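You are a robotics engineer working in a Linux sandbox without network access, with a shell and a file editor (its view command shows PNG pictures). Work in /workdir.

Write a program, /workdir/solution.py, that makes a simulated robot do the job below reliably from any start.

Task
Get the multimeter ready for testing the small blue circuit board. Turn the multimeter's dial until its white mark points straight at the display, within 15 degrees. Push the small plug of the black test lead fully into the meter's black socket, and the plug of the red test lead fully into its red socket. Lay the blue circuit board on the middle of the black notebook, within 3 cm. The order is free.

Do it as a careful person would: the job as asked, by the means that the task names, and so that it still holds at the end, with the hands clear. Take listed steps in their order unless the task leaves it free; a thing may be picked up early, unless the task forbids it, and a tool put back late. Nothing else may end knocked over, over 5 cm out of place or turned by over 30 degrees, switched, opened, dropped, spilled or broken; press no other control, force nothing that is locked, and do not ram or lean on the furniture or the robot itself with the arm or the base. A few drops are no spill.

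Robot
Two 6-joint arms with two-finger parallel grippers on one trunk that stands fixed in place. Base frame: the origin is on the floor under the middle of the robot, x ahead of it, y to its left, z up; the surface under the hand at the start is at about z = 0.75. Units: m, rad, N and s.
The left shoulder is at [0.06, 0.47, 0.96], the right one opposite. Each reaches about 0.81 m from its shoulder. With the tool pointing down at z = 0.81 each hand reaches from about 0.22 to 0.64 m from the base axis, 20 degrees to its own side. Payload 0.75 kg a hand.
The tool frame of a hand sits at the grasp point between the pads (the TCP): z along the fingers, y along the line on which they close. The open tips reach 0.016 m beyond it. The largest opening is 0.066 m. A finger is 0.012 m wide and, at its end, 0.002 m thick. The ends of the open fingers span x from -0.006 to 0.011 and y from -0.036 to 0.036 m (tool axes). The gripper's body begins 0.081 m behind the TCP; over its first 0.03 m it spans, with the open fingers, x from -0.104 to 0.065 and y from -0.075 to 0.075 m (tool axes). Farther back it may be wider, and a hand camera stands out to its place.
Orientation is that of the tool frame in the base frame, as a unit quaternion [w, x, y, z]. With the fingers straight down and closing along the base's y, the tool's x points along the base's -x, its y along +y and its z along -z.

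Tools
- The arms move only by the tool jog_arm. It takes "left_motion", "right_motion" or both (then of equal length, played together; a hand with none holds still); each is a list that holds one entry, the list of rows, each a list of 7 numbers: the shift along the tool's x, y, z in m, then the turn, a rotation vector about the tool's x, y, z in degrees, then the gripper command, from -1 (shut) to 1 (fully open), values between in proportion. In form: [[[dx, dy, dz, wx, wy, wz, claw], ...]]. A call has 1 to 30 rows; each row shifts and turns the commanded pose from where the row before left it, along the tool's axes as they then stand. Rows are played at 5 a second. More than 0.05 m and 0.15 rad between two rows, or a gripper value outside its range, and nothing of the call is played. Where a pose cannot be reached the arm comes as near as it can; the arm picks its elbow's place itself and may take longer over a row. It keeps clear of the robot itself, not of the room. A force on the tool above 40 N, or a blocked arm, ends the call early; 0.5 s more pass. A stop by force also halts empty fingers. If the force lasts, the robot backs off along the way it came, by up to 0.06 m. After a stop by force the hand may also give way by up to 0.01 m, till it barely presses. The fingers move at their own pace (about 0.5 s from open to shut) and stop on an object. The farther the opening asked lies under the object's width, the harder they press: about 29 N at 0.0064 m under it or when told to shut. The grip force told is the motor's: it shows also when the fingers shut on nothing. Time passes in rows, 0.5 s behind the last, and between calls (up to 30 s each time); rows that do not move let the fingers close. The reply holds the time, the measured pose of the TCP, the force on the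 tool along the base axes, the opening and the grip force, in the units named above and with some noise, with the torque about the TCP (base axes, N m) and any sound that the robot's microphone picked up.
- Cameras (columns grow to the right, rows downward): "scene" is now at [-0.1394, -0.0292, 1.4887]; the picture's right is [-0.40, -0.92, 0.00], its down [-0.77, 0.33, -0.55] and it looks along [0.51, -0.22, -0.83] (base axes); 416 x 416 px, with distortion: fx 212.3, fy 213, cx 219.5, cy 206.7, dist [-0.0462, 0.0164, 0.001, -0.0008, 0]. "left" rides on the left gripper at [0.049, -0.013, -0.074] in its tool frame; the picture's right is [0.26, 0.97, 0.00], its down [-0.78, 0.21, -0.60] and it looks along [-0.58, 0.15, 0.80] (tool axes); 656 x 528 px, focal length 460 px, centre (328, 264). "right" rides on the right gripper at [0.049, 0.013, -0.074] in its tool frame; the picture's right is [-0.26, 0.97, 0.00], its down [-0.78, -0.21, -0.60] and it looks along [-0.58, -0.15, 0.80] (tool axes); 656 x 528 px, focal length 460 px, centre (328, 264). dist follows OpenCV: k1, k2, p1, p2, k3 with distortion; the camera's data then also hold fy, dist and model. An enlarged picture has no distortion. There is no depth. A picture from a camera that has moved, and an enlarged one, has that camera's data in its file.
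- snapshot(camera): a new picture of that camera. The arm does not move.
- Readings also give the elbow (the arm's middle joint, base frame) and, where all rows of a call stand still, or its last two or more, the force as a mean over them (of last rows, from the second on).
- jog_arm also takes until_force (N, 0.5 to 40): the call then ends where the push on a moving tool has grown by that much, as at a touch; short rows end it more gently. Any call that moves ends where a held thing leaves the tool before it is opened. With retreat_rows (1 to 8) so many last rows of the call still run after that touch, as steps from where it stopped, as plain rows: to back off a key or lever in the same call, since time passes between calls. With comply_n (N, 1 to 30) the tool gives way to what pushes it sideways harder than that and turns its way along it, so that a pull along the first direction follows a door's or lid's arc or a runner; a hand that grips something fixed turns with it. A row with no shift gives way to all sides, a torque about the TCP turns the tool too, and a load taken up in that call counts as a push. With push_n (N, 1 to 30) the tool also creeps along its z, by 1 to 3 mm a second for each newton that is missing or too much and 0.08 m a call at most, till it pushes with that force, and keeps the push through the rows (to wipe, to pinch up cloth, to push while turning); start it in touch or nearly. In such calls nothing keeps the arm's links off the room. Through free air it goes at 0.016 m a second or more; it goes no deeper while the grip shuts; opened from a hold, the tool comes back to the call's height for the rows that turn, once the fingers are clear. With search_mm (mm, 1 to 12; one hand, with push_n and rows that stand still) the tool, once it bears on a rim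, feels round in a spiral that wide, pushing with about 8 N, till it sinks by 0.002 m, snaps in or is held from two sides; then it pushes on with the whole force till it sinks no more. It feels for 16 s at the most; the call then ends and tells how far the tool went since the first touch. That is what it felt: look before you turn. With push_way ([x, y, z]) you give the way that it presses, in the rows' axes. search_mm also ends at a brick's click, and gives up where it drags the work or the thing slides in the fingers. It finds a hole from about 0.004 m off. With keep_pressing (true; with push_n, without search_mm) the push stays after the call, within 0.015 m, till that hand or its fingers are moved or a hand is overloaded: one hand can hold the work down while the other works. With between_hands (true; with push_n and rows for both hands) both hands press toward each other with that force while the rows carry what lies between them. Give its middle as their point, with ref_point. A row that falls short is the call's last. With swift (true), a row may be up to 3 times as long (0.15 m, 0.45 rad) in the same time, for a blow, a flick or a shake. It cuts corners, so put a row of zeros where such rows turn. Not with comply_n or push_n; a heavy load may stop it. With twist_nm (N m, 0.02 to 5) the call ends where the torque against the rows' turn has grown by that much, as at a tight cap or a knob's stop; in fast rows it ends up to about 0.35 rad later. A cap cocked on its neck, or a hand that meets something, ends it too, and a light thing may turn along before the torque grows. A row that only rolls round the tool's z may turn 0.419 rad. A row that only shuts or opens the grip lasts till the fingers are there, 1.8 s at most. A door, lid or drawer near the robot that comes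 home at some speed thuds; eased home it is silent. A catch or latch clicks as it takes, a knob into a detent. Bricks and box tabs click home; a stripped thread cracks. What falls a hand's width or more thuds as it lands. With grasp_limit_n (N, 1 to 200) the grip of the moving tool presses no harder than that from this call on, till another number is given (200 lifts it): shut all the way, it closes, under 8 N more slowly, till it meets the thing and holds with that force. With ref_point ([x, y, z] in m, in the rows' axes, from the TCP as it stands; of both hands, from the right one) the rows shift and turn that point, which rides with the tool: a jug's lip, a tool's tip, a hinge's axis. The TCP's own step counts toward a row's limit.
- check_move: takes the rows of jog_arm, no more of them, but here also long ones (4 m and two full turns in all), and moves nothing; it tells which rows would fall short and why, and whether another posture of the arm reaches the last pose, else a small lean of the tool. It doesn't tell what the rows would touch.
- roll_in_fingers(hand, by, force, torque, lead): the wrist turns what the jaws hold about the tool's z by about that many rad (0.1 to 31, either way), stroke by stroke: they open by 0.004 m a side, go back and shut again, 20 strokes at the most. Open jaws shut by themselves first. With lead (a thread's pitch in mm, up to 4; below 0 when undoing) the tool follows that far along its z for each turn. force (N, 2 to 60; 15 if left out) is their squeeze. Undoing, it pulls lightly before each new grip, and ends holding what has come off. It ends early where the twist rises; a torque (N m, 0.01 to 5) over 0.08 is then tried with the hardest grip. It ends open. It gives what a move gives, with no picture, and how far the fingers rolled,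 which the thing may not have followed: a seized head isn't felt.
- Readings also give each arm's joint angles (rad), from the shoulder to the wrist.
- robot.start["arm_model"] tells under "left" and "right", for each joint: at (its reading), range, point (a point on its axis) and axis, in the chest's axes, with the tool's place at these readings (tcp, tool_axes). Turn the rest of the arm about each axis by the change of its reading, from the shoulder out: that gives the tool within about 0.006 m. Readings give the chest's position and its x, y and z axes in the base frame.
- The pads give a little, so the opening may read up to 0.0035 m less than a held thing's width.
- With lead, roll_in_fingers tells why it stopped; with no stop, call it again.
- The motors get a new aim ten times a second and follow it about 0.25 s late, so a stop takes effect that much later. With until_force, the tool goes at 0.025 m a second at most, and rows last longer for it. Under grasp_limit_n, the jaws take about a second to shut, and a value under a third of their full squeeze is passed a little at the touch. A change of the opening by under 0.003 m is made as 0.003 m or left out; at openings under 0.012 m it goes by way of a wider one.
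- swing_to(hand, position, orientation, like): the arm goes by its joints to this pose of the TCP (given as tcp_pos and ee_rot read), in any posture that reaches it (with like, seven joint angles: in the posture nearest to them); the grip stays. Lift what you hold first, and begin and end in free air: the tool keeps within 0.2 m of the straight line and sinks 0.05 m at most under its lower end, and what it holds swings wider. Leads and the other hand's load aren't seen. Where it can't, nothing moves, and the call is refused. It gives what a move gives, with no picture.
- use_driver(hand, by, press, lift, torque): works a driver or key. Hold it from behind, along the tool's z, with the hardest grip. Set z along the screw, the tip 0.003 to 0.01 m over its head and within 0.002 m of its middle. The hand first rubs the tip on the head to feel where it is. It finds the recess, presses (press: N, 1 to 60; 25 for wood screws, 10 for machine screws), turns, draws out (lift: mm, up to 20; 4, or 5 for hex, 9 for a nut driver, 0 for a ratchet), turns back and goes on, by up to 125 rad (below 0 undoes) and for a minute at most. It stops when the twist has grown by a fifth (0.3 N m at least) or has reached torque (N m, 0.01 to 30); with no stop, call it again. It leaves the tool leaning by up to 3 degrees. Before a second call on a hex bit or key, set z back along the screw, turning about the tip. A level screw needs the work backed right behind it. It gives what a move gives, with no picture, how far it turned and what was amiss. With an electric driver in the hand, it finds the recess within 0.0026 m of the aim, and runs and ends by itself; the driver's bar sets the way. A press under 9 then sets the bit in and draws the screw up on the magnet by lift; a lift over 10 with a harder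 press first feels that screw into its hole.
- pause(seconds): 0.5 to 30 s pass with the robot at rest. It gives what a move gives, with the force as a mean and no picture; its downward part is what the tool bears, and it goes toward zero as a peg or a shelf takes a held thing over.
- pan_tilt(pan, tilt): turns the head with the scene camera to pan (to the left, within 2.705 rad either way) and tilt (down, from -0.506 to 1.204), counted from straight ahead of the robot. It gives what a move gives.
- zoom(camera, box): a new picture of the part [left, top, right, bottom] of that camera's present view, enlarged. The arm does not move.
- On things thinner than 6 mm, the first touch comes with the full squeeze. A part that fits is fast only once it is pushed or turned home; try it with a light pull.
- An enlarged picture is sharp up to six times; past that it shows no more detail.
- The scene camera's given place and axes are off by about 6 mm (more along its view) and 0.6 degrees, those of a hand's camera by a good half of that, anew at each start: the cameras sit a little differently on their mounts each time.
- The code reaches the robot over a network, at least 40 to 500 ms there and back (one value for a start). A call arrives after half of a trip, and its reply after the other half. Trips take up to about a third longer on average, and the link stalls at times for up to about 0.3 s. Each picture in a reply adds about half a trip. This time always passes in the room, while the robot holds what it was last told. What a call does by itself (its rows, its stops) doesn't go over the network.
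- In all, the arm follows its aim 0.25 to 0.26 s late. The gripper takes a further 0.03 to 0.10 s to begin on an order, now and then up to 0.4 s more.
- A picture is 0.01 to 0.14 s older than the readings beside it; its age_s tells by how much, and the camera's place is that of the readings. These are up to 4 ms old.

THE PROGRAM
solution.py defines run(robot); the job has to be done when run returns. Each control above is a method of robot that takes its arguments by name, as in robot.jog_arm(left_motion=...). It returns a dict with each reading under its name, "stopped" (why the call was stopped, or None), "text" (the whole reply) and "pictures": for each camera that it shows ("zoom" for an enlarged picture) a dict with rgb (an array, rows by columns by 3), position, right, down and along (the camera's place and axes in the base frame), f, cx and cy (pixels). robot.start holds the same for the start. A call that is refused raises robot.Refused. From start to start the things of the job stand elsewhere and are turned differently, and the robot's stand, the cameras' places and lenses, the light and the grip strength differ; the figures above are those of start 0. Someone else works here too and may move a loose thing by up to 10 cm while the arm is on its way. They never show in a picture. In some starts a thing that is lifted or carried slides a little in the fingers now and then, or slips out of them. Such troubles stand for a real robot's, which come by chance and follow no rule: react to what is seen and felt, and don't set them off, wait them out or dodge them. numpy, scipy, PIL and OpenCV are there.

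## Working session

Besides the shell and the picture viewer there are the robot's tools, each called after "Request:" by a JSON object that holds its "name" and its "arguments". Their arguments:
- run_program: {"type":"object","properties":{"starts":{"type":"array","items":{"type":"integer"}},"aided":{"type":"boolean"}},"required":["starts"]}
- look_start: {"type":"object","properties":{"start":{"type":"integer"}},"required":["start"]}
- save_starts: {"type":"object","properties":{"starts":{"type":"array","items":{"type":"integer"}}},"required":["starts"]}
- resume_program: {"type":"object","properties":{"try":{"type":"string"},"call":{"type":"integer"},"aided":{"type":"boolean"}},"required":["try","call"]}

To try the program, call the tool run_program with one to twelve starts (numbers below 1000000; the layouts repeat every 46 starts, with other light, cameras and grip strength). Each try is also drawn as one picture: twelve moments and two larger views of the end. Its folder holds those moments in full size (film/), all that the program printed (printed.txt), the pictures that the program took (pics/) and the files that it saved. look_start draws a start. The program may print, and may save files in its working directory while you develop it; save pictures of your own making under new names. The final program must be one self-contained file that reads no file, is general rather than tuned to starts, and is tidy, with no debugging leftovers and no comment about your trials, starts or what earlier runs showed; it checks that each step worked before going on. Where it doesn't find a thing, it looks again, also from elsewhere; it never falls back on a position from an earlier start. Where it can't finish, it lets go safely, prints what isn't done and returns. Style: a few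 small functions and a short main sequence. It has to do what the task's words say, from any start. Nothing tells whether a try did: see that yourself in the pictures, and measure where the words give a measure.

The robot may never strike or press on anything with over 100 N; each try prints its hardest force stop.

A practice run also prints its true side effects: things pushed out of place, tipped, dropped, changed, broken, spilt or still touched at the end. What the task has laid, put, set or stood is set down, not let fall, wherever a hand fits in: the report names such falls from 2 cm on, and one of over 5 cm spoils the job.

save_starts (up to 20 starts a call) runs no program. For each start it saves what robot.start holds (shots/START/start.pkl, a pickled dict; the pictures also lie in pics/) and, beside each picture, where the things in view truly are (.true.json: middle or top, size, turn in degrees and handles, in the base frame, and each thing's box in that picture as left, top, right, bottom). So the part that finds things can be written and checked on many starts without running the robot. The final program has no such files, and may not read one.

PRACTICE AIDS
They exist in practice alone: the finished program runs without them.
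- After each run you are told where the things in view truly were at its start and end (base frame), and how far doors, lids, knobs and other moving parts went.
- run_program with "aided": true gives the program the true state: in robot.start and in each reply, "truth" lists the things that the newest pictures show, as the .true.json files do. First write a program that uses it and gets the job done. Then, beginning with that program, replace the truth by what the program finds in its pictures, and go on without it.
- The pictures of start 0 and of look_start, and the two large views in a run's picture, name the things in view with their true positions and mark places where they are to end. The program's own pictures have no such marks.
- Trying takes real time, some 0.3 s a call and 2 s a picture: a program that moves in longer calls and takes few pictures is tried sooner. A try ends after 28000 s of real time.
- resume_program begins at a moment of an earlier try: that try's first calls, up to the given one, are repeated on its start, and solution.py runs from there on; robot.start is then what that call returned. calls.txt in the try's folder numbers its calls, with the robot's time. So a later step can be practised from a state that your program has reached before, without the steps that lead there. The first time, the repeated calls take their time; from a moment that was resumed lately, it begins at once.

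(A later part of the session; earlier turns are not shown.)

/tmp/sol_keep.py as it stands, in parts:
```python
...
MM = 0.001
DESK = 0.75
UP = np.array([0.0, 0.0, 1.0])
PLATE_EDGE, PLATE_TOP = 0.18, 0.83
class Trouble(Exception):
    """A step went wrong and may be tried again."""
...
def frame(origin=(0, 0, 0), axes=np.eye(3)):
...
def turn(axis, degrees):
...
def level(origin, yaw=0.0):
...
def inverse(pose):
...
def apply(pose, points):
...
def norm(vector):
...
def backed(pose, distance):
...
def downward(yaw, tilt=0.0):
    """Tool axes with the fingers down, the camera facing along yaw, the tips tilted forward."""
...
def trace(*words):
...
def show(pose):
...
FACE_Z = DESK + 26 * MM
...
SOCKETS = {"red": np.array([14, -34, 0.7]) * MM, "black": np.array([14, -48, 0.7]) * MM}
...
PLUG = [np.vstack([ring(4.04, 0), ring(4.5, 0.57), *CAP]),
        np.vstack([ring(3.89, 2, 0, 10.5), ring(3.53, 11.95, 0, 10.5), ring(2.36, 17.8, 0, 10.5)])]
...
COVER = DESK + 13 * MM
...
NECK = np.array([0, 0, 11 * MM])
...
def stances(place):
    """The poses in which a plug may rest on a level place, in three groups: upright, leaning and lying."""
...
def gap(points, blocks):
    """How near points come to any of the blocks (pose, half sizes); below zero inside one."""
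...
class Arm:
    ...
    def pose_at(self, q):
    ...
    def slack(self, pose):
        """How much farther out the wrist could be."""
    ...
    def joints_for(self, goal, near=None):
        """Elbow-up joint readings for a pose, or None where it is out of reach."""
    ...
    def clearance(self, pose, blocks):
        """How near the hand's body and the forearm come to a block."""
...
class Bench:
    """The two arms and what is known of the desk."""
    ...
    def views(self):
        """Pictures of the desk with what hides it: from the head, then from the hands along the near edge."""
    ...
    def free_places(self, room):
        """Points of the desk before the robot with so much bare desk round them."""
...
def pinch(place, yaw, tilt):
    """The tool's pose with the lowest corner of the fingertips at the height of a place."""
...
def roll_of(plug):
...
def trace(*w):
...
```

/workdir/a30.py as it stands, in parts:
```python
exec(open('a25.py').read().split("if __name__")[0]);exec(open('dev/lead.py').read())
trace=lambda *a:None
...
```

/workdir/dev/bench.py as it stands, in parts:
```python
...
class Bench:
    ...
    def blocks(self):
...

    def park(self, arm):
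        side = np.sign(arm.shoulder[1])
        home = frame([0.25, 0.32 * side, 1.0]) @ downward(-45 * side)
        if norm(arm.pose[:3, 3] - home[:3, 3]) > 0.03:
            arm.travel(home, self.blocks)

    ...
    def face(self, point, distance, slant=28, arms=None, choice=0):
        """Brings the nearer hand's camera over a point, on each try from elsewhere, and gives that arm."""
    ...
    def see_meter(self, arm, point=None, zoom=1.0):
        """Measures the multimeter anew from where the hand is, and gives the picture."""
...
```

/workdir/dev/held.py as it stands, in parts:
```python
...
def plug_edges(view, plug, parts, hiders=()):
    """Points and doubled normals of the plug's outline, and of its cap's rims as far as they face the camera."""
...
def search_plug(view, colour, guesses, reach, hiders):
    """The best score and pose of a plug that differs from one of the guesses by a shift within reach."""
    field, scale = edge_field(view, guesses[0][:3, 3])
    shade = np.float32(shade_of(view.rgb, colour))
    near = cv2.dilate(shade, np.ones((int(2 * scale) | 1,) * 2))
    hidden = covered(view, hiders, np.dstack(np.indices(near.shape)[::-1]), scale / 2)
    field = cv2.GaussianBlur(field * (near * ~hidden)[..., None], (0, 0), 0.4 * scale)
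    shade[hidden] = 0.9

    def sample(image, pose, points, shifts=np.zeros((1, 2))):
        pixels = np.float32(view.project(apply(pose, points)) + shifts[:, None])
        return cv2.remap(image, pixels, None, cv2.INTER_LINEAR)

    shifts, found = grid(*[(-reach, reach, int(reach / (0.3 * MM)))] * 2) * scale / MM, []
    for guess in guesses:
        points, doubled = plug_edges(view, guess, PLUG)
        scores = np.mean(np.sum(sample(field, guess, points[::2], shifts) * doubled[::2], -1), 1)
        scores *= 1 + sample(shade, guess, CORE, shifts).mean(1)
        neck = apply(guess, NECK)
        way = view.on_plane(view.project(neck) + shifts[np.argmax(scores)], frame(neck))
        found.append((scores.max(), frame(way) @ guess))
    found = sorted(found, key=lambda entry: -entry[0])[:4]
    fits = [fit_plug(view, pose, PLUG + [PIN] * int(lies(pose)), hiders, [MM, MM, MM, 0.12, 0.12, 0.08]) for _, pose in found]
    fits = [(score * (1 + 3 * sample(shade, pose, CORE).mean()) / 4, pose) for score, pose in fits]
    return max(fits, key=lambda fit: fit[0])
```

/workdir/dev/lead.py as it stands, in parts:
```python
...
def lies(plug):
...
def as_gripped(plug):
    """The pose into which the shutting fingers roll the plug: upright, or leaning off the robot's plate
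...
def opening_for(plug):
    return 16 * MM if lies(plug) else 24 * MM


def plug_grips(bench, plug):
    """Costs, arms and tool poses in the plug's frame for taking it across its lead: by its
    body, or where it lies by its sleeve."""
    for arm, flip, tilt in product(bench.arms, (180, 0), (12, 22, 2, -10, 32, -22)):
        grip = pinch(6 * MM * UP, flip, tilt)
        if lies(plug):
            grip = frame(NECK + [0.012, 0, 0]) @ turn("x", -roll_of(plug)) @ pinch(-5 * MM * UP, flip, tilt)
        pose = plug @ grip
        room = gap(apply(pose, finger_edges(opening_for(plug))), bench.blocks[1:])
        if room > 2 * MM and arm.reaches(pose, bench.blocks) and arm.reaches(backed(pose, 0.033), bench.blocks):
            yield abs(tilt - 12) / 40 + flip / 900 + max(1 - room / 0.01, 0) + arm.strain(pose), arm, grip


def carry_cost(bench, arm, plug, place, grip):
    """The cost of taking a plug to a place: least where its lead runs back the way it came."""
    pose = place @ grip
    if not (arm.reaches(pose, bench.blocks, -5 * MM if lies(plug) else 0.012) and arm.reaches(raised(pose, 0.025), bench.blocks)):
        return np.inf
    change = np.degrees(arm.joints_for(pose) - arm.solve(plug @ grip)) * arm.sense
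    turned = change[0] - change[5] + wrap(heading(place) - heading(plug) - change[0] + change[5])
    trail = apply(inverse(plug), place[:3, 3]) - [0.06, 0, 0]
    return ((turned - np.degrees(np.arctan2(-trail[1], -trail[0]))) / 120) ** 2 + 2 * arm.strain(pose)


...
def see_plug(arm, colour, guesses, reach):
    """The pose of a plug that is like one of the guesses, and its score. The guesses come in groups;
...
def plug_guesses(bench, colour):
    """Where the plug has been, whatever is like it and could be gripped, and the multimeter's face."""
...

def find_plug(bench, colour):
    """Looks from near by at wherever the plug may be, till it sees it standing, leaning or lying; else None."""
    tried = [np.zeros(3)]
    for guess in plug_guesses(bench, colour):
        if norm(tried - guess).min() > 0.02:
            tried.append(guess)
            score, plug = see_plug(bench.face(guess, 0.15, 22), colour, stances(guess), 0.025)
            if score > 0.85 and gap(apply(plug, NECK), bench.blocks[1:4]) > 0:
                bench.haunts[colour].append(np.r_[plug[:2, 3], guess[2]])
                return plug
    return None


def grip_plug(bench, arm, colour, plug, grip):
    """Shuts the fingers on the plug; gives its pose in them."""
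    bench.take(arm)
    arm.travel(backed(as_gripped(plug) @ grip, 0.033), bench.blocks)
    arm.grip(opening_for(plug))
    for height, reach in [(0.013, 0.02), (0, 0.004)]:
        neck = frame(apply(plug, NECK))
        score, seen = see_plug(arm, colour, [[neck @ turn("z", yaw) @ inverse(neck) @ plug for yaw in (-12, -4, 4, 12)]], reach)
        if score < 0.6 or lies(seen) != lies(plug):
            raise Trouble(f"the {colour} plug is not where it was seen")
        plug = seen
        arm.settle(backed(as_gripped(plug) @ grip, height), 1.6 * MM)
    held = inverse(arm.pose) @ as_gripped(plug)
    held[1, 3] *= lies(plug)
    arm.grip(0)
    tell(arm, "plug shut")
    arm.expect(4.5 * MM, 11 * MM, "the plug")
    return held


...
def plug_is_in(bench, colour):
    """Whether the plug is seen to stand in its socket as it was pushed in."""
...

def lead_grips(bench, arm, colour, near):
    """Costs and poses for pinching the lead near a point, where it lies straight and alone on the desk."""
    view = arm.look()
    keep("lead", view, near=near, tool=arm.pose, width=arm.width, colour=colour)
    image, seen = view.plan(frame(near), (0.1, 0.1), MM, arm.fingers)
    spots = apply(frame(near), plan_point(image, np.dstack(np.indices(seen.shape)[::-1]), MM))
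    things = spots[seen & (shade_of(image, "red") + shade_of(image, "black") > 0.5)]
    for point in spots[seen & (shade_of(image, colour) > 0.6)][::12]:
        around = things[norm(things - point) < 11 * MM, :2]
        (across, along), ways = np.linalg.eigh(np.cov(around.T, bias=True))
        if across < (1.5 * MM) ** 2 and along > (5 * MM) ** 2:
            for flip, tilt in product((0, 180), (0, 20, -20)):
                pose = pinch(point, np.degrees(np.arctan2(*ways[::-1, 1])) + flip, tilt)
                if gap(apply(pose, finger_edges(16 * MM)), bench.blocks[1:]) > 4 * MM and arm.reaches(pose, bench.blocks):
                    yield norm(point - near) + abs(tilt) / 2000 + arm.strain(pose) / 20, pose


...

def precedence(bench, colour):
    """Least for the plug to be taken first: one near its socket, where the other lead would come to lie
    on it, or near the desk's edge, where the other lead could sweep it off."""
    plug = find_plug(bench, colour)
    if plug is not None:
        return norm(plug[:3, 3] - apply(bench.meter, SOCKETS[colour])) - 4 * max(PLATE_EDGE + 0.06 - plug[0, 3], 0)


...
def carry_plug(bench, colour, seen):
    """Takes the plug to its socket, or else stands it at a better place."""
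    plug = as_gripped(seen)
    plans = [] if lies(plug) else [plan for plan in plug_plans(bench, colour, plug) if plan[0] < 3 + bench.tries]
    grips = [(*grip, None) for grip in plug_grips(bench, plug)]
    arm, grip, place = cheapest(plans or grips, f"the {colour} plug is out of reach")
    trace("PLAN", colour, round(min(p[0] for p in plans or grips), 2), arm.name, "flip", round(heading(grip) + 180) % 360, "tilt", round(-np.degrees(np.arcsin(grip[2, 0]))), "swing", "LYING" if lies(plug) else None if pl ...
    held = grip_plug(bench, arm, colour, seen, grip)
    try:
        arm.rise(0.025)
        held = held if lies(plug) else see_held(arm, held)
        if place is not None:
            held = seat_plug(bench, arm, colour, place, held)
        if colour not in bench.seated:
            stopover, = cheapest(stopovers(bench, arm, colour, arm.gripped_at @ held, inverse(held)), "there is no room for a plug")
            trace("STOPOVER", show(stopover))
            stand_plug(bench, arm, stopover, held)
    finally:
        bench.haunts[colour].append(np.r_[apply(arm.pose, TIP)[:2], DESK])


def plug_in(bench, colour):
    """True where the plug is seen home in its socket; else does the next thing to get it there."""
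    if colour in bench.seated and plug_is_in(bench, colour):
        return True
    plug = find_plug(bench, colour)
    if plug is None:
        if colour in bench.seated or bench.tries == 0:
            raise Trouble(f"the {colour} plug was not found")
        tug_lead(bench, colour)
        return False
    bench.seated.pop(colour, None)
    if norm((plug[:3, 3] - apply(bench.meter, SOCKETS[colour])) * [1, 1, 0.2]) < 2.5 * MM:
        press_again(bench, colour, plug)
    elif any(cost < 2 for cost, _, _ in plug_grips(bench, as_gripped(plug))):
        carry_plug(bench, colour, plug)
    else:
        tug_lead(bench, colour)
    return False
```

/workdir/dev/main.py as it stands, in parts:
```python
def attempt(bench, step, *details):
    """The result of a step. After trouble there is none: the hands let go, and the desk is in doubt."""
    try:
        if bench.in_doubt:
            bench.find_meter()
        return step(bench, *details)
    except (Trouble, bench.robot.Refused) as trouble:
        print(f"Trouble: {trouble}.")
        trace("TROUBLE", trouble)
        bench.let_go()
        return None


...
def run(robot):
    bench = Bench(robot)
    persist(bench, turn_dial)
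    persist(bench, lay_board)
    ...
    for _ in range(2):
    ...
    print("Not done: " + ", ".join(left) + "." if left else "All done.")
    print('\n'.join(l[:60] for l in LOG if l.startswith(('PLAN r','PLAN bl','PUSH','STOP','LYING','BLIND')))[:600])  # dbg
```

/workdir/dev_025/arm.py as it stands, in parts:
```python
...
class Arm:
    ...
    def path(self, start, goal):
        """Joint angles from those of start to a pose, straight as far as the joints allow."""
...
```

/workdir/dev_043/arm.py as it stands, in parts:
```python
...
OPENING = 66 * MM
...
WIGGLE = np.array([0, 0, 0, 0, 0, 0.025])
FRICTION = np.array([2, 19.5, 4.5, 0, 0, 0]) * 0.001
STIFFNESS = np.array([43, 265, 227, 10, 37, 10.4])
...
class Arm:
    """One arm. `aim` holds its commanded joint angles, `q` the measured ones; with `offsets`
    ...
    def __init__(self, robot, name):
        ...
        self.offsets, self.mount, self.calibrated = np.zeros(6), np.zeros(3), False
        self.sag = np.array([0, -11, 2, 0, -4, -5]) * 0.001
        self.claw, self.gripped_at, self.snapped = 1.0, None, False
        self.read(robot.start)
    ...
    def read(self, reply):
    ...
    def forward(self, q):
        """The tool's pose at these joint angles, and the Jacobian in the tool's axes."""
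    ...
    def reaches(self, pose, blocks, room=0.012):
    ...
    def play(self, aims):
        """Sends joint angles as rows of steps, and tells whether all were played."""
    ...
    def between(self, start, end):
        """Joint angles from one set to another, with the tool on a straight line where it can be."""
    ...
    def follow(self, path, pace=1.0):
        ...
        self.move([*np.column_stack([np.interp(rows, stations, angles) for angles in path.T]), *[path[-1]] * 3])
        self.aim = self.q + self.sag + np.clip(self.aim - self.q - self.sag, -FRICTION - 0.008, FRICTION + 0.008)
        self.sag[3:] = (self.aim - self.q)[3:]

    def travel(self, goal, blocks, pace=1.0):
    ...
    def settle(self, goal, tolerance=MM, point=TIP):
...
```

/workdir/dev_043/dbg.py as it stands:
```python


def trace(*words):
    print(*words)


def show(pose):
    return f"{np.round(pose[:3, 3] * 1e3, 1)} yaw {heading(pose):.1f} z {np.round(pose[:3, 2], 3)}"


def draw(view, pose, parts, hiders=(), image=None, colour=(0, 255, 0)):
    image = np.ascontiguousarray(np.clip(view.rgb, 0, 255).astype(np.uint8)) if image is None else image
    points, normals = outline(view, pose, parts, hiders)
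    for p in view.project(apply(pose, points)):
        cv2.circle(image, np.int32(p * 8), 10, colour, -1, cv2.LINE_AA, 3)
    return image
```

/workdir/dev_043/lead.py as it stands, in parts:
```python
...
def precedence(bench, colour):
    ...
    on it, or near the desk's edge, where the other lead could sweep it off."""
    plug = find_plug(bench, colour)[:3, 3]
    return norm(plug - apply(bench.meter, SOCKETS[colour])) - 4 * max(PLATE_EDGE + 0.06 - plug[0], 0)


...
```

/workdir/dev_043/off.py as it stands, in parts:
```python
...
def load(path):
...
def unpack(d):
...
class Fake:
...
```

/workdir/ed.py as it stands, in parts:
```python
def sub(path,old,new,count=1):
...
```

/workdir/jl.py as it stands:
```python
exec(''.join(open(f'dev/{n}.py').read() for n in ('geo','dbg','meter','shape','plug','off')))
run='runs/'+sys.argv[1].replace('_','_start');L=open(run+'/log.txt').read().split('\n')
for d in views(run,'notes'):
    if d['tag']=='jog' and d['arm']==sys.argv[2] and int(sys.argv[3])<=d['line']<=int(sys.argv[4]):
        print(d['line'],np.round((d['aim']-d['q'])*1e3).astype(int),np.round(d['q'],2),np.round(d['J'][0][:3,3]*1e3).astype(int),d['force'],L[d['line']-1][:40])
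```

```bash
cd /workdir; cat > dev/e21.py <<'E'


def run(robot):
    robot.start["pictures"] = robot.snapshot(camera="right")["pictures"]
    arm = Arm(robot, "right")
    arm.aim = np.array([0.6219, 1.0009, 1.089, -0.0701, 0.37, -0.0327])
    arm.claw = -1
    def go(step):
        aim = arm.aim + step
        arm.play([aim, aim, aim])
        print(np.round((arm.aim - arm.q) * 1e3), np.round(arm.q, 3), arm.force, np.round(arm.pose[:3, 3] * 1e3))
    go([0, -0.003, 0, 0, 0, 0])
    go([0, -0.003, 0, 0, 0, 0])
    arm.claw = 2 * 0.044 / OPENING - 1
    go([0, 0, 0, 0, 0, 0])
    go([0, -0.003, 0, 0, 0, 0])
    go([0, -0.12, 0, 0, 0, 0])
    arm.aim = arm.q + arm.sag
    pose = arm.forward(arm.aim)[0]
    reply = robot.swing_to(hand="right", position=pose[:3, 3].tolist(), orientation=np.roll(Rotation.from_matrix(pose[:3, :3]).as_quat(), 1).tolist())
    arm.read(reply)
    print([l for l in reply["text"].split("\n") if not l.startswith(("left", "right_", "chest", "head", "truth"))])
    print(np.round((arm.aim - arm.q) * 1e3), np.round(arm.q, 3), arm.force, np.round(arm.pose[:3, 3] * 1e3))
    for q in ([0.66, -0.38, 2.15, 0, 1.36, -0.13], [0.91, 0.77, 1.15, 0.02, 1.52, -0.03], [0.66, -0.38, 2.15, 0, 1.36, -0.13]):
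        go(np.array(q) - arm.aim)
E
cd dev; cat geo.py dbg.py meter.py shape.py plug.py held.py arm.py xlib.py e21.py > ../solution.py
```

```text
(no output)
```

Request:
{"name": "resume_program", "arguments": {"try": "044_start68", "call": 66, "aided": true}}

```text
start 68: the program ran to its end; ended at 164 s after 10 calls; force stops 0; side effects: none; picture: runs/048_start68/film.png
truly, at the start (base frame, m): range dial middle [0.351, 0.105, 0.78], turned to 45.0 degrees (shut 0.0, open 270.0); multimeter middle [0.355, 0.104, 0.763], turned -99.0 degrees; test lead plug middle [0.355, -0.009, 0.757], turned -165.0 degrees; salvaged circuit board middle [0.351, -0.103, 0.754], turned 71.0 degrees; notebook middle [0.626, -0.069, 0.756], turned 89.0 degrees; test lead middle [0.435, 0.177, 0.753]; test probe middle [0.452, 0.24, 0.755], turned -90.0 degrees; test probe middle [0.391, -0.21, 0.756], turned -90.0 degrees; spare circuit board middle [0.47, -0.19, 0.754], turned -90.0 degrees; small battery middle [0.579, 0.188, 0.759], turned -78.0 degrees; small battery middle [0.561, 0.246, 0.759], turned -87.0 degrees; case screw middle [0.602, 0.107, 0.756], turned 50.0 degrees; case screw middle [0.616, 0.097, 0.756], turned -50.0 degrees; small battery middle [0.595, 0.245, 0.759], turned -91.0 degrees; screw tray middle [0.625, 0.1, 0.756], turned -94.0 degrees; battery tray middle [0.61, 0.22, 0.758], turned -88.0 degrees
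truly, at the end (base frame, m): range dial middle [0.35, 0.106, 0.78], turned to 135.1 degrees (shut 0.0, open 270.0); multimeter middle [0.354, 0.106, 0.763], turned -99.0 degrees; test lead plug middle [0.355, -0.009, 0.757], turned -165.0 degrees; salvaged circuit board middle [0.618, -0.069, 0.767], turned 40.0 degrees; notebook middle [0.626, -0.069, 0.756], turned 89.0 degrees; steel parts dish middle [0.4, -0.43, 0.771], turned -90.0 degrees; test probe middle [0.39, -0.21, 0.756], turned -90.0 degrees; test probe middle [0.452, 0.24, 0.755], turned -90.0 degrees; test lead middle [0.435, 0.178, 0.753]; spare circuit board middle [0.47, -0.19, 0.754], turned -90.0 degrees; ruler middle [0.526, -0.31, 0.751], turned -90.0 degrees; test lead middle [0.271, -0.099, 0.674]; small battery middle [0.561, 0.246, 0.759], turned -87.0 degrees; glass fuse middle [0.592, -0.253, 0.757], turned -98.0 degrees; small battery middle [0.595, 0.245, 0.759], turned -91.0 degrees; small battery middle [0.579, 0.188, 0.759], turned -78.0 degrees
truly, parts that move: range dial turns from 0 (shut) to 270 (open) degrees: 45 at the start, 43.9 to 135.1 on the way, 135.1 at the end
[-10.  22.  12. -25.   7.   4.] [ 0.632  0.976  1.077 -0.045  0.363 -0.037] [-8.6 -1.9  9.3] [611. -71. 790.]
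[-10.  18.  15. -27.  -2.   6.] [ 0.632  0.977  1.074 -0.043  0.372 -0.039] [-15.7  -8.6   9.3] [611. -71. 790.]
[-10.  18.  17. -21.  -3.   4.] [ 0.632  0.976  1.072 -0.049  0.373 -0.037] [-4.2 -3.1  1.2] [611. -71. 791.]
[ -7.  11.  14. -14.  -3.  -5.] [ 0.629  0.981  1.075 -0.056  0.373 -0.028] [-4.4 -2.5  9.1] [611. -74. 787.]
[ -2. -37.   7. -17.  -3.   8.] [ 0.624  0.909  1.082 -0.053  0.373 -0.041] [14.6 10.4 -8.2] [620. -71. 833.]
['clock: 154.4']
[  0. -12.  -5.   8.   1. -11.] [ 0.624  0.91   1.089 -0.06   0.369 -0.035] [7.4 5.5 2.9] [619. -73. 830.]
[  1. -20.   1.   1.   2.   2.] [ 0.659 -0.36   2.149 -0.001  1.358 -0.132] [9.1 9.4 2.3] [ 252. -322.  997.]
[  2.   3. -31.   2.  14.  -0.] [ 0.908  0.767  1.181  0.018  1.506 -0.03 ] [-12.5 -17.8   1.4] [346. -98. 834.]
[ -2. -22.   3.  -2.  -6.  -3.] [ 0.662 -0.358  2.147  0.002  1.366 -0.127] [8.6 8.9 4.8] [ 250. -322.  997.]
```

```bash
cd /workdir; sed -n 100,160p runs/044_start56/log.txt | cut -c1-170; python3 vw3.py 4 400 0.6 044_56:23,24,25,26,27,28,29,30
```

```text
  travel left 0.81 [ 250.  320. 1000.] yaw 135.0 z [ 0. -0. -1.]
keep 20 survey
guess 0.75 [335.7   6.2 750. ] yaw 120.0 z [0. 0. 1.]
  travel left 0.81 [320.8  12.1 813.3] yaw 176.1 z [ 0.089 -0.149 -0.985]
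see plug black 1.77 [323.2  14.5 750.6] yaw 129.2 z [-0.004  0.006  1.   ] 0
keep 21 plug
  travel left 0.81 [306.8  23.9 858.1] yaw 120.0 z [-0.044  0.075 -0.996]
see plug black 1.69 [324.3  15.5 751.2] yaw 129.1 z [-0.011  0.027  1.   ] 0
keep 22 plug
PLAN black 1.67 right flip 0 tilt 32 swing 60
  travel left 0.81 [ 250.  320. 1000.] yaw 135.0 z [ 0. -0. -1.]
  travel right 0.81 [338.3  -1.7 803.6] yaw -50.9 z [-0.319  0.393 -0.862]
see plug black 1.89 [341.5   9.  750.7] yaw 127.8 z [-0.006 -0.005  1.   ] 0
keep 23 plug
   glide [ 0.6 -1.4  0.7] [ 4.6 16.3 -1.7  2.6 -7.  -3.3]
see plug black 1.85 [341.5   8.2 750.5] yaw 127.6 z [-0.009 -0.     1.   ] 0
keep 24 plug
   glide [0.8 0.3 1.7] [  6.3  15.3   4.6   7.8 -10.7 -11.6]
plug shut None [347.5   4.9 778.1] yaw -52.2 z [-0.318  0.42  -0.85 ] [-11.6 -13.5   6.5] [0.1, -0.1, -0.14] 0.0 24.7 []
TROUBLE the plug is not in the fingers
   glide [-0.8  0.  -2.7] [  1.8 -25.4   6.2   2.   -1.7  -1.9]
  travel right 0.81 [ 250. -320. 1000.] yaw -135.0 z [ 0.  0. -1.]
keep 25 survey
meter 0.65 [444. -19. 776.] yaw 90.0 z [0. 0. 1.] [(array([0.41, 0.27]), array([0.9 , 0.58]))]
  travel left 0.81 [310.5  30.5 812. ] yaw 120.2 z [ 0.087 -0.15  -0.985]
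see plug black 1.66 [324.6  17.2 750.7] yaw 127.9 z [-0.044  0.092  0.995] 1
keep 26 plug
PLAN black 1.48 right flip 0 tilt 32 swing 60
  travel left 0.81 [ 250.  320. 1000.] yaw 135.0 z [ 0. -0. -1.]
  travel right 0.81 [335.9   2.8 804.5] yaw -52.1 z [-0.272  0.349 -0.897]
see plug black 2.0 [341.5  10.4 751. ] yaw 126.6 z [-0.03   0.058  0.998] 1
keep 27 plug
   glide [0.6 2.4 7.5] [ 1.3 24.2 -2.  -3.7 -5.1  4.5]
   nudge [-0.6 -2.4 -7.5] [0.6 0.2 2.3] [ 2.9 20.9 -1.9 -6.6 -6.8 -0.3]
see plug black 1.78 [341.3  10.6 750.2] yaw 126.4 z [-0.031  0.052  0.998] 0
keep 28 plug
   glide [0.2 1.1 1.8] [ 3.8 18.4  0.5 -3.9 -6.1  4.9]
plug shut None [344.7   8.2 776. ] yaw -52.8 z [-0.279  0.388 -0.878] [ 1.9 -0.1  3.8] [-0.28, 0.25, 0.2] 0.0 22.9 []
TROUBLE the plug is not in the fingers
   glide [-0.9 -0.8 -3. ] [  0.7 -24.5   5.7  -5.6  -3.8   6.2]
  travel right 0.81 [ 250. -320. 1000.] yaw -135.0 z [ 0.  0. -1.]
keep 29 survey
meter 0.65 [444. -19. 776.] yaw 90.0 z [0. 0. 1.] [(array([0.41, 0.27]), array([0.9 , 0.58]))]
  travel left 0.81 [316.6  17.3 814.8] yaw -130.0 z [ 0.088 -0.15  -0.985]
see plug black 1.43 [328.5  24.  752.1] yaw 135.8 z [-0.217  0.122  0.969] -4
keep 30 plug
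PLAN black 1.68 right flip 0 tilt 32 swing 60
  travel left 0.81 [ 250.  320. 1000.] yaw 135.0 z [ 0. -0. -1.]
  travel right 0.81 [335.7  16.4 807.9] yaw -44.2 z [-0.222  0.216 -0.951]
see plug black 1.86 [345.3  20.8 751.9] yaw 134.4 z [-0.216  0.116  0.969] -4
keep 31 plug
   glide [-1.5 -2.3 -0.9] [ 2.2 18.1 -5.2 -9.8 -6.8 11.3]
   nudge [1.5 2.3 0.9] [ 1.3 -0.2 -0.2] [  4.8 -23.2  -3.1 -11.2  -6.6  12.3]
see plug black 2.12 [344.9  20.4 751.4] yaw 134.5 z [-0.213  0.112  0.971] -4
keep 32 plug
   glide [-0.2 -1.4 -0.9] [ 5.2 19.  -0.4 -8.4 -4.8  9.5]
plug shut None [344.9  18.9 774.8] yaw -45.6 z [-0.223  0.228 -0.948] [2.6 2.2 6.1] [-0.33, 0.18, 0.16] 0.0078 30.9 []
see held 1.6 [-0.6 -0.5  0.2 -3.5  0.5  1.8] 0.0078
keep 33 held
  travel right 0.81 [464.6   0.8 827. ] yaw -120.0 z [ 0.267  0.462 -0.846]
STOP right [6.5 9.5 1.1] 0.062 stopped in row 13 (right hand): the held thing left the tool; the commanded pose is now the measured one
```

View /workdir/pics/m.png

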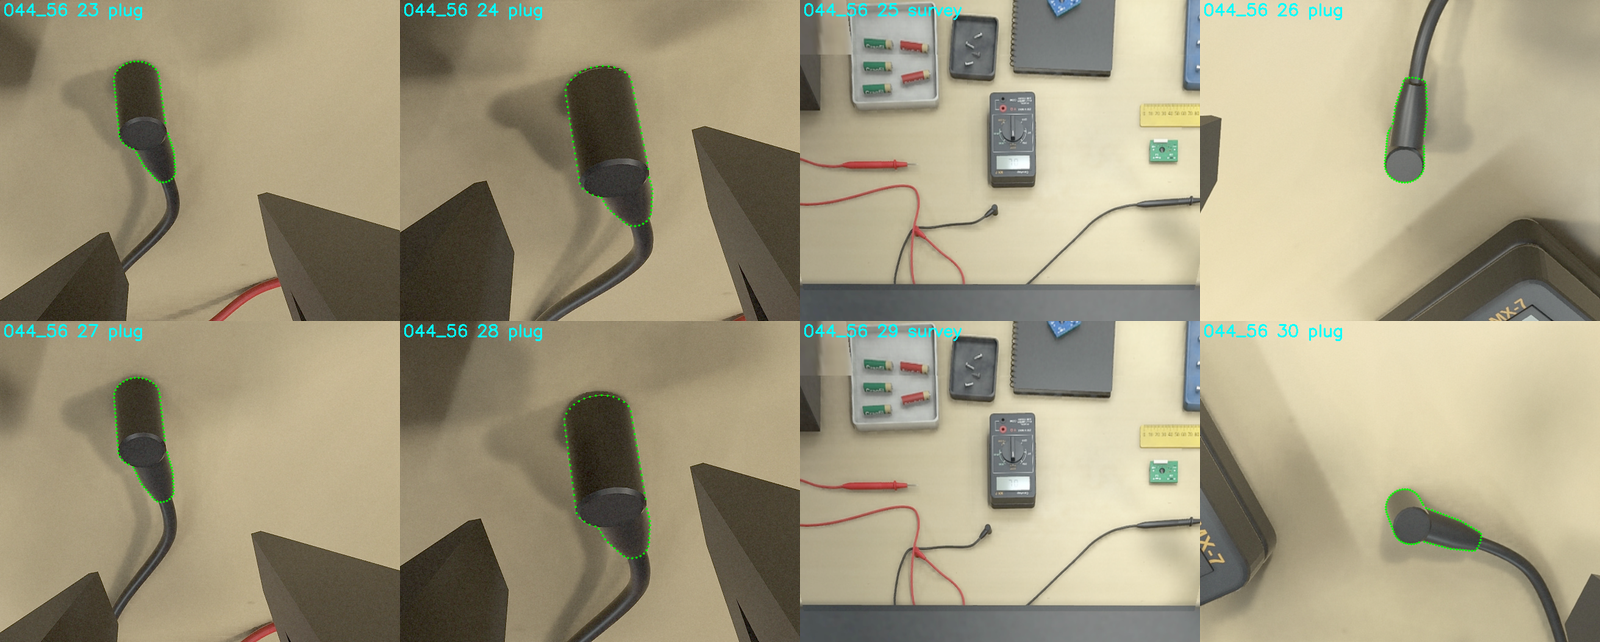

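```bash
cd /workdir; cat > a66.py <<'E'
exec(''.join(open(f'dev/{n}.py').read() for n in ('geo','dbg','meter','shape','plug','off')))
TIP=np.array([2.8,0,16])*MM
def raw(run):
    f=open(run+'/views.pkl','rb');out=[]
    while True:
        try: out.append(pickle.load(f))
        except Exception: return out
R=[]
for run in sorted(sum([glob.glob(f'runs/{r}_start*') for r in sys.argv[1:]],[])):
    try: D=raw(run)
    except Exception: continue
    for a,b in zip(D,D[1:]):
        if a['tag']=='plug' and b['tag']=='held':
            t=apply(inverse(b['P'])@b['tool'],TIP)*1e3;g=inverse(b['P'])@b['tool'];t0=apply(inverse(b['guess'])@b['tool'],TIP)*1e3
            R.append([-np.degrees(np.arcsin(g[2,0])),t[0],t[2],t0[2]])
R=np.array(R)
for lo,hi in [(-40,-3),(-3,7),(7,17),(17,27),(27,50)]:
    r=R[(R[:,0]>lo)&(R[:,0]<=hi)]
    if len(r): print(lo,hi,len(r),'x',np.percentile(r[:,1],[0,50,100]).round(1),'z',np.percentile(r[:,2],[0,10,50,90,100]).round(1),'z guess',np.percentile(r[:,3],[0,50,100]).round(1))
E
python3 a66.py 036 037 038 039 040 041 042 043 044; grep -c "plug is not in the fingers" runs/04[0-4]*/log.txt | grep -v ":0"
```

```text
-40 -3 5 x [-1.6  0.7  2.3] z [ 6.9  7.1  8.2 10.7 12.1] z guess [7.  7.9 8.8]
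-3 7 14 x [-2.4 -0.1  1.5] z [3.4 5.4 6.5 8.9 9.7] z guess [4.2 6.7 8.8]
7 17 82 x [-2.4 -0.2  2.2] z [2.4 5.3 6.9 8.6 9. ] z guess [2.3 6.7 9.2]
17 27 10 x [-1.9  0.3  2.7] z [7.1 7.3 8.  8.8 9.5] z guess [4.5 7.2 8.4]
27 50 12 x [-1.1  0.   1.8] z [7.3 7.3 8.  8.9 9.2] z guess [6.6 7.8 8.6]
runs/041_start17/log.txt:1
runs/043_start56/log.txt:3
runs/043_start68/log.txt:1
runs/044_start56/log.txt:2
```

```bash
cd /workdir; sed -n 324,380p runs/044_start56/log.txt | cut -c1-150; python3 jl.py 044_56 left 300 640 | cut -c1-150 | tail -32 | head -12; grep -n "keep" runs/044_start56/log.txt | sed -n 58,70p | tr '\n' ' '
```

```text
keep 72 held
  travel left 0.81 [472.6 -24.5 827.6] yaw 153.2 z [ 0.469 -0.241 -0.85 ]
DROPPED red [ -9. -31.  46.]
TROUBLE dropped
   glide [-1.2  0.2 -3.6] [ 12.7 -49.1  16.1 -11.8  28.9   8.7]
  travel left 0.81 [ 250.  320. 1000.] yaw 135.0 z [ 0. -0. -1.]
keep 73 survey
meter 0.46 [445.2 -23.1 776. ] yaw 95.0 z [0. 0. 1.] [(array([0.41, 0.27]), array([0.9 , 0.58]))]
  travel right 0.81 [457.6 -66.8 851.4] yaw -77.7 z [ 0.119  0.127 -0.985]
see plug red 0.35 [482.7   5.3 751.8] yaw -34.9 z [-0.208 -0.079  0.975] 11
see plug red 0.69 [499.6 -22.6 753. ] yaw 146.6 z [0.081 0.497 0.864] 27
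see plug red 0.62 [497.6 -25.5 759.1] yaw 146.3 z [ 0.562  0.826 -0.041] 92
keep 74 plug
  travel right 0.81 [ 250. -320. 1000.] yaw -135.0 z [ 0.  0. -1.]
  travel left 0.95 [402.  113.6 814.5] yaw -169.9 z [-0.062  0.062 -0.996]
see plug red 0.15 [398.8 140.9 751.5] yaw 104.3 z [-0.196  0.172  0.966] -8
see plug red 0.24 [383.  145.4 754. ] yaw 84.6 z [ 0.762 -0.057  0.645] 50
see plug red 0.13 [382.9 145.  754.6] yaw 91.1 z [0.971 0.034 0.236] 76
keep 75 plug
  travel left 0.81 [278.1  81.5 815.1] yaw 63.6 z [-0.042  0.076 -0.996]
see plug red 0.1 [283.1  91.4 750.2] yaw -98.9 z [0.087 0.008 0.996] -5
see plug red 0.23 [299.6  65.8 757.9] yaw 123.5 z [-0.76  -0.511  0.402] -66
see plug red 0.2 [291.1  87.7 755.8] yaw -91.5 z [-0.99   0.02   0.138] 82
keep 76 plug
  travel left 0.81 [293.4 141.7 815.1] yaw 69.6 z [-0.05   0.072 -0.996]
see plug red 0.16 [300.3 117.  750.2] yaw 23.4 z [0.115 0.107 0.988] -3
see plug red 0.18 [284.6 117.8 752.8] yaw -120.9 z [ 0.493 -0.228  0.839] -33
see plug red 0.12 [308.4 138.  752.7] yaw -149.1 z [ 0.479 -0.747  0.46 ] -63
keep 77 plug
  travel left 0.81 [ 250.  320. 1000.] yaw 135.0 z [ 0. -0. -1.]
keep 78 survey
guess 0.65 [516.5 -39.1 750. ] yaw 140.0 z [0. 0. 1.]
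guess 0.61 [407.7 161.  750. ] yaw -100.0 z [0. 0. 1.]
  travel left 0.95 [413.9 127.5 854.3] yaw -111.7 z [-0.065  0.058 -0.996]
see plug red 0.6 [394.6 189.6 750.5] yaw 95.8 z [ 0.14  -0.04   0.989] 8
see plug red 0.5 [394.7 193.1 751.8] yaw -95.5 z [ 0.136 -0.311  0.941] -10
see plug red 0.26 [405.9 192.1 755.9] yaw 97.4 z [-0.987 -0.12   0.111] -84
keep 79 plug
guess 0.55 [406.  224.2 750. ] yaw 100.0 z [0. 0. 1.]
  travel left 0.95 [ 250.  320. 1000.] yaw 135.0 z [ 0. -0. -1.]
  travel right 0.81 [426.8 -27.8 870.5] yaw 170.1 z [ 0.284  0.313 -0.906]
see plug red 0.73 [489.7 -34.2 777.8] yaw 152.7 z [ 0.058 -0.019  0.998] 1
see plug red 0.49 [466.3  -7.4 776.6] yaw -153.7 z [-0.021  0.003  1.   ] 1
see plug red 0.48 [481.2 -41.8 779.4] yaw -14.6 z [0.309 0.843 0.441] -63
keep 80 plug
  travel right 0.81 [456.  -45.9 834.9] yaw 168.5 z [ 0.293  0.304 -0.906]
see plug red 0.94 [489.9 -34.8 777. ] yaw 152.9 z [ 0.063 -0.015  0.998] 1
see plug red 0.69 [478.9 -41.1 781.2] yaw -13.7 z [0.334 0.783 0.525] -57
see plug red 0.43 [482.6 -40.6 777.8] yaw -16.7 z [0.368 0.832 0.415] -64
keep 81 plug
PLAN red 2.42 left flip 180 tilt 32 swing -30
  travel right 0.81 [ 250. -320. 1000.] yaw -135.0 z [ 0.  0. -1.]
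  travel left 0.81 [471.8 -25.4 830.1] yaw 152.9 z [ 0.424 -0.216 -0.88 ]
see plug red 0.36 [476.6 -25.3 776.6] yaw 170.1 z [ 0.055 -0.004  0.998] 0
keep 82 plug
TROUBLE the red plug is not where it was seen
   glide [ 1.6 -0.8  2.1] [ 13.7 -45.8  19.6  -6.6  53.8   2. ]
418 [ 11  20  -8 -14  64   7] [ 0.96  0.55  1.44 -0.04  1.44 -1.01] [311 127 872] [-11.8  15.6  -0.4]   travel left 0.81 [312.7 132.9 857.6] y
423 [ 32  -7 -61 -28 127  27] [ 0.68 -0.39  2.22 -0.03  1.26 -0.15] [250 324 983] [10.5 -9.3  1.4]   travel left 0.81 [ 250.  320. 1000.] y
427 [ 14 -12 112 -10 -23   3] [ 0.77  0.78  0.95 -0.05  1.71  0.01] [420 135 894] [ 4.2 -4.3  6. ]   travel left 0.95 [410.5 145.8 858.7] y
433 [ 35 -16 -86 -21 165  33] [ 0.67 -0.38  2.25 -0.04  1.23 -0.16] [252 326 974] [  9.9 -10.3   3.9]   travel left 0.95 [ 250.  320. 1000.] y
460 [21 -6 74 25 -3  2] [ 1.24  0.79  0.8  -0.08  1.86  0.02] [237   7 933] [-10.   30.5  -5. ]   travel left 0.81 [226.5   9.2 903.7] y
462 [ 14 -98  17 -47 140  27] [ 0.92  0.08  2.28 -0.16  0.31  1.2 ] [302 169 863] [ 5.3 -7.6 -8.2]   travel left 0.81 [303.5 187.3 878.9] y
468 [17  0 15 -5 38  7] [ 1.03  0.56  1.41 -0.07  0.96  1.01] [341  25 870] [-9.8 17.9 -0.3]   travel left 0.81 [340.8  27.4 853.5] y
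474 [ 23 -32   3   7  89  10] [ 1.2   0.27  1.76 -0.06  1.15  1.01] [215 103 899] [  7.4 -16.6  -3.3]   travel left 0.81 [207.3 107.5 903.5] y
478 [ 13 -36  -6  -8  87   7] [ 1.09  0.05  2.09 -0.03  1.07  1.03] [211 193 896] [  6.7 -14.3  -2.1]   travel left 0.81 [210.5 194.7 903.5] y
482 [ 12 -59  -3 -13 118  12] [ 1.09 -0.24  2.45 -0.02  0.99  1.12] [162 281 887] [  6.1 -13.2  -2.5]   travel left 0.81 [158.8 283.9 898.5] y
487 [ 23 -69 -19 -26 124  18] [ 0.87 -0.54  2.71 -0.06  0.8   0.09] [181 339 882] [  6.8 -11.1  -0.2]   travel left 0.81 [181.3 335.8 896.7] y
489 [ 19  13 -29 -30  68   9] [ 0.69 -0.41  2.19 -0.04  1.35 -0.12] [242 330 997] [-10.    7.2  -7.5]   travel left 0.81 [ 250.  320. 1000.] y
266:keep 58 sight 270:keep 59 sight 272:keep 60 seated 278:keep 61 plug 280:keep 62 survey 286:keep 63 plug 290:keep 64 plug 294:keep 65 plug 299:keep 66 held 305:keep 67 stood 307:keep 68 stood 312:keep 69 plug 316:keep 70 plug 
```

```bash
cd /workdir; cp -r dev dev_044; python3 - <<'E'
from ed import *
# command resync
sub('dev/arm.py','FRICTION = np.array([2, 19.5, 4.5, 0, 0, 0]) * 0.001','SAG = np.array([0, -11, 2, 0, -4, -5]) * 0.001\nFRICTION = np.array([2, 19.5, 4.5, 0, 0, 0]) * 0.001')
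sub('dev/arm.py','        self.sag = np.array([0, -11, 2, 0, -4, -5]) * 0.001\n','        self.sag = SAG.copy()\n')
sub('dev/arm.py','''        self.aim = self.q + self.sag + np.clip(self.aim - self.q - self.sag, -FRICTION - 0.008, FRICTION + 0.008)
        self.sag[3:] = (self.aim - self.q)[3:]
''','''        if np.any(abs(self.aim - self.q - SAG) > FRICTION + 0.03):
            with suppress(self.robot.Refused):
                self.swing(path[-1] - self.sag + SAG)
        self.sag[3:] = (self.aim - self.q)[3:]

    def swing(self, aim):
        """Commands joint angles outright, for where the sum of the steps has strayed from `aim`."""
        pose, lead = self.forward(aim)[0], self.aim - self.q
        orientation = np.roll(Rotation.from_matrix(pose[:3, :3]).as_quat(), 1)
        self.read(self.robot.swing_to(hand=self.name, position=pose[:3, 3].tolist(), orientation=orientation.tolist(),
                                      like=np.insert(aim, 2, 0).tolist()))
        self.aim, self.sag = self.q if self.reply["stopped"] else aim, SAG.copy()
        trace("SWING", self.name, np.round(lead * 1e3), np.round((self.aim - self.q) * 1e3), self.reply["stopped"])
''')
# plug search guard
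sub('dev/held.py','''        points, doubled = plug_edges(view, guess, PLUG)
        scores = np.mean''','''        points, doubled = plug_edges(view, guess, PLUG)
        if len(points) < 30:
            continue
        scores = np.mean''')
sub('dev/held.py','    return max(fits, key=lambda fit: fit[0])','    return max(fits, key=lambda fit: fit[0], default=(0.0, guesses[0]))')
# lead
between('dev/lead.py','def lead_grips(','def precedence(','')
sub('dev/lead.py','return 16 * MM if lies(plug) else 24 * MM','return 16 * MM if lies(plug) or plug[2, 3] > COVER else 24 * MM')
sub('dev/lead.py','grip = pinch(6 * MM * UP, flip, tilt)','grip = frame(6.5 * MM * UP) @ downward(flip, tilt) @ frame(-TIP)')
sub('dev/lead.py','if room > 2 * MM and arm.reaches(pose, bench.blocks) and arm.reaches(backed(pose, 0.033), bench.blocks):','if room > (2 - bench.tries) * MM and all(arm.reaches(backed(pose, way), bench.blocks) for way in (0, 0.033)):')
sub('dev/lead.py','arm.settle(backed(as_gripped(plug) @ grip, height), 1.6 * MM)','arm.settle(backed(as_gripped(plug) @ grip, height), 1.4 * MM)')
E
grep -n "def between" -A6 ed.py; sed -n '/^def precedence/,$p' dev/lead.py | head -8; grep -n "lead_grips\|tug_lead" dev/*.py
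```

```text
5:def between(path,a,b,new):
6-    s=open(path).read();i=s.index(a);j=s.index(b,i) if b else len(s)
7-    open(path,'w').write(s[:i]+new+s[j:])
def precedence(bench, colour):
    """Least for the plug to be taken first: one near its socket, where the other lead would come to lie
    on it, or near the desk's edge, where the other lead could sweep it off."""
    plug = find_plug(bench, colour)
    if plug is not None:
        return norm(plug[:3, 3] - apply(bench.meter, SOCKETS[colour])) - 4 * max(PLATE_EDGE + 0.06 - plug[0, 3], 0)


dev/lead.py:293:        tug_lead(bench, colour)
dev/lead.py:301:        tug_lead(bench, colour)
```

```bash
cd /workdir; cat > t2.py <<'E'
exec(''.join(open(f'dev/{n}.py').read() for n in ('geo','dbg','meter','shape','plug','held','arm','bench','dial','board','lead','off')))
def trace(*a):pass
def note(*a,**k):pass
b=Bench(Fake());arm=b.arms[1];arm.offsets=np.array([-3.6,8.8,-5.5,-11.4,25.8,33.7])*1e-3
D=views('runs/044_start68');d=[d for d in D if d['n_']==150][0];b.desk=unpack([d for d in D if d['tag']=='survey' and d['n_']<150][-1]);b.meter=level([0.351,0.105,FACE_Z],-93)
N=[n for n in views('runs/044_start68','notes') if n['tag']=='jog' and n['arm']=='right' and n['line']<=798]
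tool=arm.pose_at(N[-1]['q']);plug=as_gripped(d['P']);grip=inverse(plug)@tool;print(show(tool),roll_of(plug),apply(grip,TIP)*1e3)
print(len(b.free_places(0.02)))
stance=frame(0.04*UP)@turn('x',roll_of(plug)-72*np.sign(roll_of(plug)))
for place in sorted(b.free_places(0.02),key=lambda p:norm(p-plug[:3,3]))[:56:14]:
    print(place,[(yaw,round(arm.clearance(level(place,yaw)@stance@grip,b.blocks)*1e3),round(arm.slack(level(place,yaw)@stance@grip),2),arm.joints_for(level(place,yaw)@stance@grip) is not None) for yaw in range(0,360,60)])
E
python3 t2.py
```

```text
[311.7 -45.6 763.1] yaw -168.4 z [-0.034 -0.051 -0.998] -89.99999999999999 [12.7458 11.387  13.0774]
119
[ 0.35 -0.02  0.75] [(0, -10, np.float64(0.15), False), (60, -10, np.float64(-0.04), False), (120, -26, np.float64(-0.15), False), (180, -20, np.float64(-0.1), False), (240, -23, np.float64(0.07), True), (300, -24, np.float64(0.23), True)]
[ 0.37 -0.06  0.75] [(0, -10, np.float64(0.15), False), (60, -10, np.float64(-0.04), False), (120, -10, np.float64(-0.13), False), (180, -12, np.float64(-0.07), False), (240, -15, np.float64(0.1), True), (300, -10, np.float64(0.25), False)]
[0.39 0.02 0.75] [(0, -10, np.float64(0.09), False), (60, -10, np.float64(-0.1), False), (120, -10, np.float64(-0.2), False), (180, -25, np.float64(-0.15), False), (240, -20, np.float64(0.02), False), (300, -10, np.float64(0.18), True)]
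[0.43 0.   0.75] [(0, -10, np.float64(0.07), False), (60, -10, np.float64(-0.12), False), (120, -10, np.float64(-0.21), False), (180, -23, np.float64(-0.15), False), (240, -21, np.float64(0.03), True), (300, -10, np.float64(0.17), False)]
```

```bash
cd /workdir; python3 - <<'E'
from ed import *
between('dev/lead.py','def plug_in(',None,'''def plug_in(bench, colour):
    """True where the plug is seen home in its socket; else does the next thing to get it there."""
    if colour in bench.seated and plug_is_in(bench, colour):
        return True
    plug = find_plug(bench, colour)
    bench.seated.pop(colour, None)
    in_socket = norm((plug[:3, 3] - apply(bench.meter, SOCKETS[colour])) * [1, 1, 0.2]) < 2.5 * MM
    (press_again if in_socket else carry_plug)(bench, colour, plug)
    return False
''')
between('dev/lead.py','def find_plug(','def grip_plug(','''def find_plug(bench, colour):
    """Looks from near by at wherever the plug may be, till it sees it standing, leaning or lying."""
    tried = [np.zeros(3)]
    for guess in plug_guesses(bench, colour):
        if norm(tried - guess).min() > 0.02:
            tried.append(guess)
            arm = bench.face(guess, 0.15, 22)
            if guess[2] > COVER:
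                bench.see_meter(arm)
            score, plug = see_plug(arm, colour, stances(guess), 0.025)
            if score > 0.85 and gap(apply(plug, NECK), bench.blocks[1:4]) > 0:
                bench.haunts[colour].append(np.r_[plug[:2, 3], guess[2]])
                return plug
    raise Trouble(f"the {colour} plug was not found")


''')
sub('dev/lead.py','''    plug = find_plug(bench, colour)
    if plug is not None:
        return norm(plug[:3, 3] - apply(bench.meter, SOCKETS[colour])) - 4 * max(PLATE_EDGE + 0.06 - plug[0, 3], 0)
''','''    plug = find_plug(bench, colour)[:3, 3]
    return norm(plug - apply(bench.meter, SOCKETS[colour])) - 4 * max(PLATE_EDGE + 0.06 - plug[0], 0)
''')
sub('dev/lead.py','        bench.haunts[colour].append(np.r_[apply(arm.pose, TIP)[:2], DESK])','        bench.haunts[colour].append(bench.ground(apply(arm.pose, TIP)))')
sub('dev/lead.py','-5 * MM if lies(plug) else 0.012','-8 * MM if lies(plug) else 0.012')
sub('dev/bench.py','''    def park(self, arm):''','''    def ground(self, point):
        """The point of the desk, or of the multimeter's face, under a point."""
        on_meter = gap(np.r_[point[:2], DESK], self.blocks[2:3]) < 0
        return np.r_[point[:2], FACE_Z if on_meter else DESK]

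    def park(self, arm):''')
sub('dev/main.py','''    """The result of a step. After trouble there is none: the hands let go, and the desk is in doubt."""''','''    """The result of a step. After trouble of any kind there is none: the hands let go safely."""''')
sub('dev/main.py','    except (Trouble, bench.robot.Refused) as trouble:','    except Exception as trouble:')
sub('dev/main.py','        trace("TROUBLE", trouble)\n','        trace("TROUBLE", trouble, "" if isinstance(trouble, Trouble) else "BUG " + __import__("traceback").format_exc())\n')
sub('dev/main.py',"'STOP','LYING','BLIND'","'STOP','LYING','BLIND','SWING'")
E
./mk.sh xlib.py main.py e20.py
```

```text
(no output)
```

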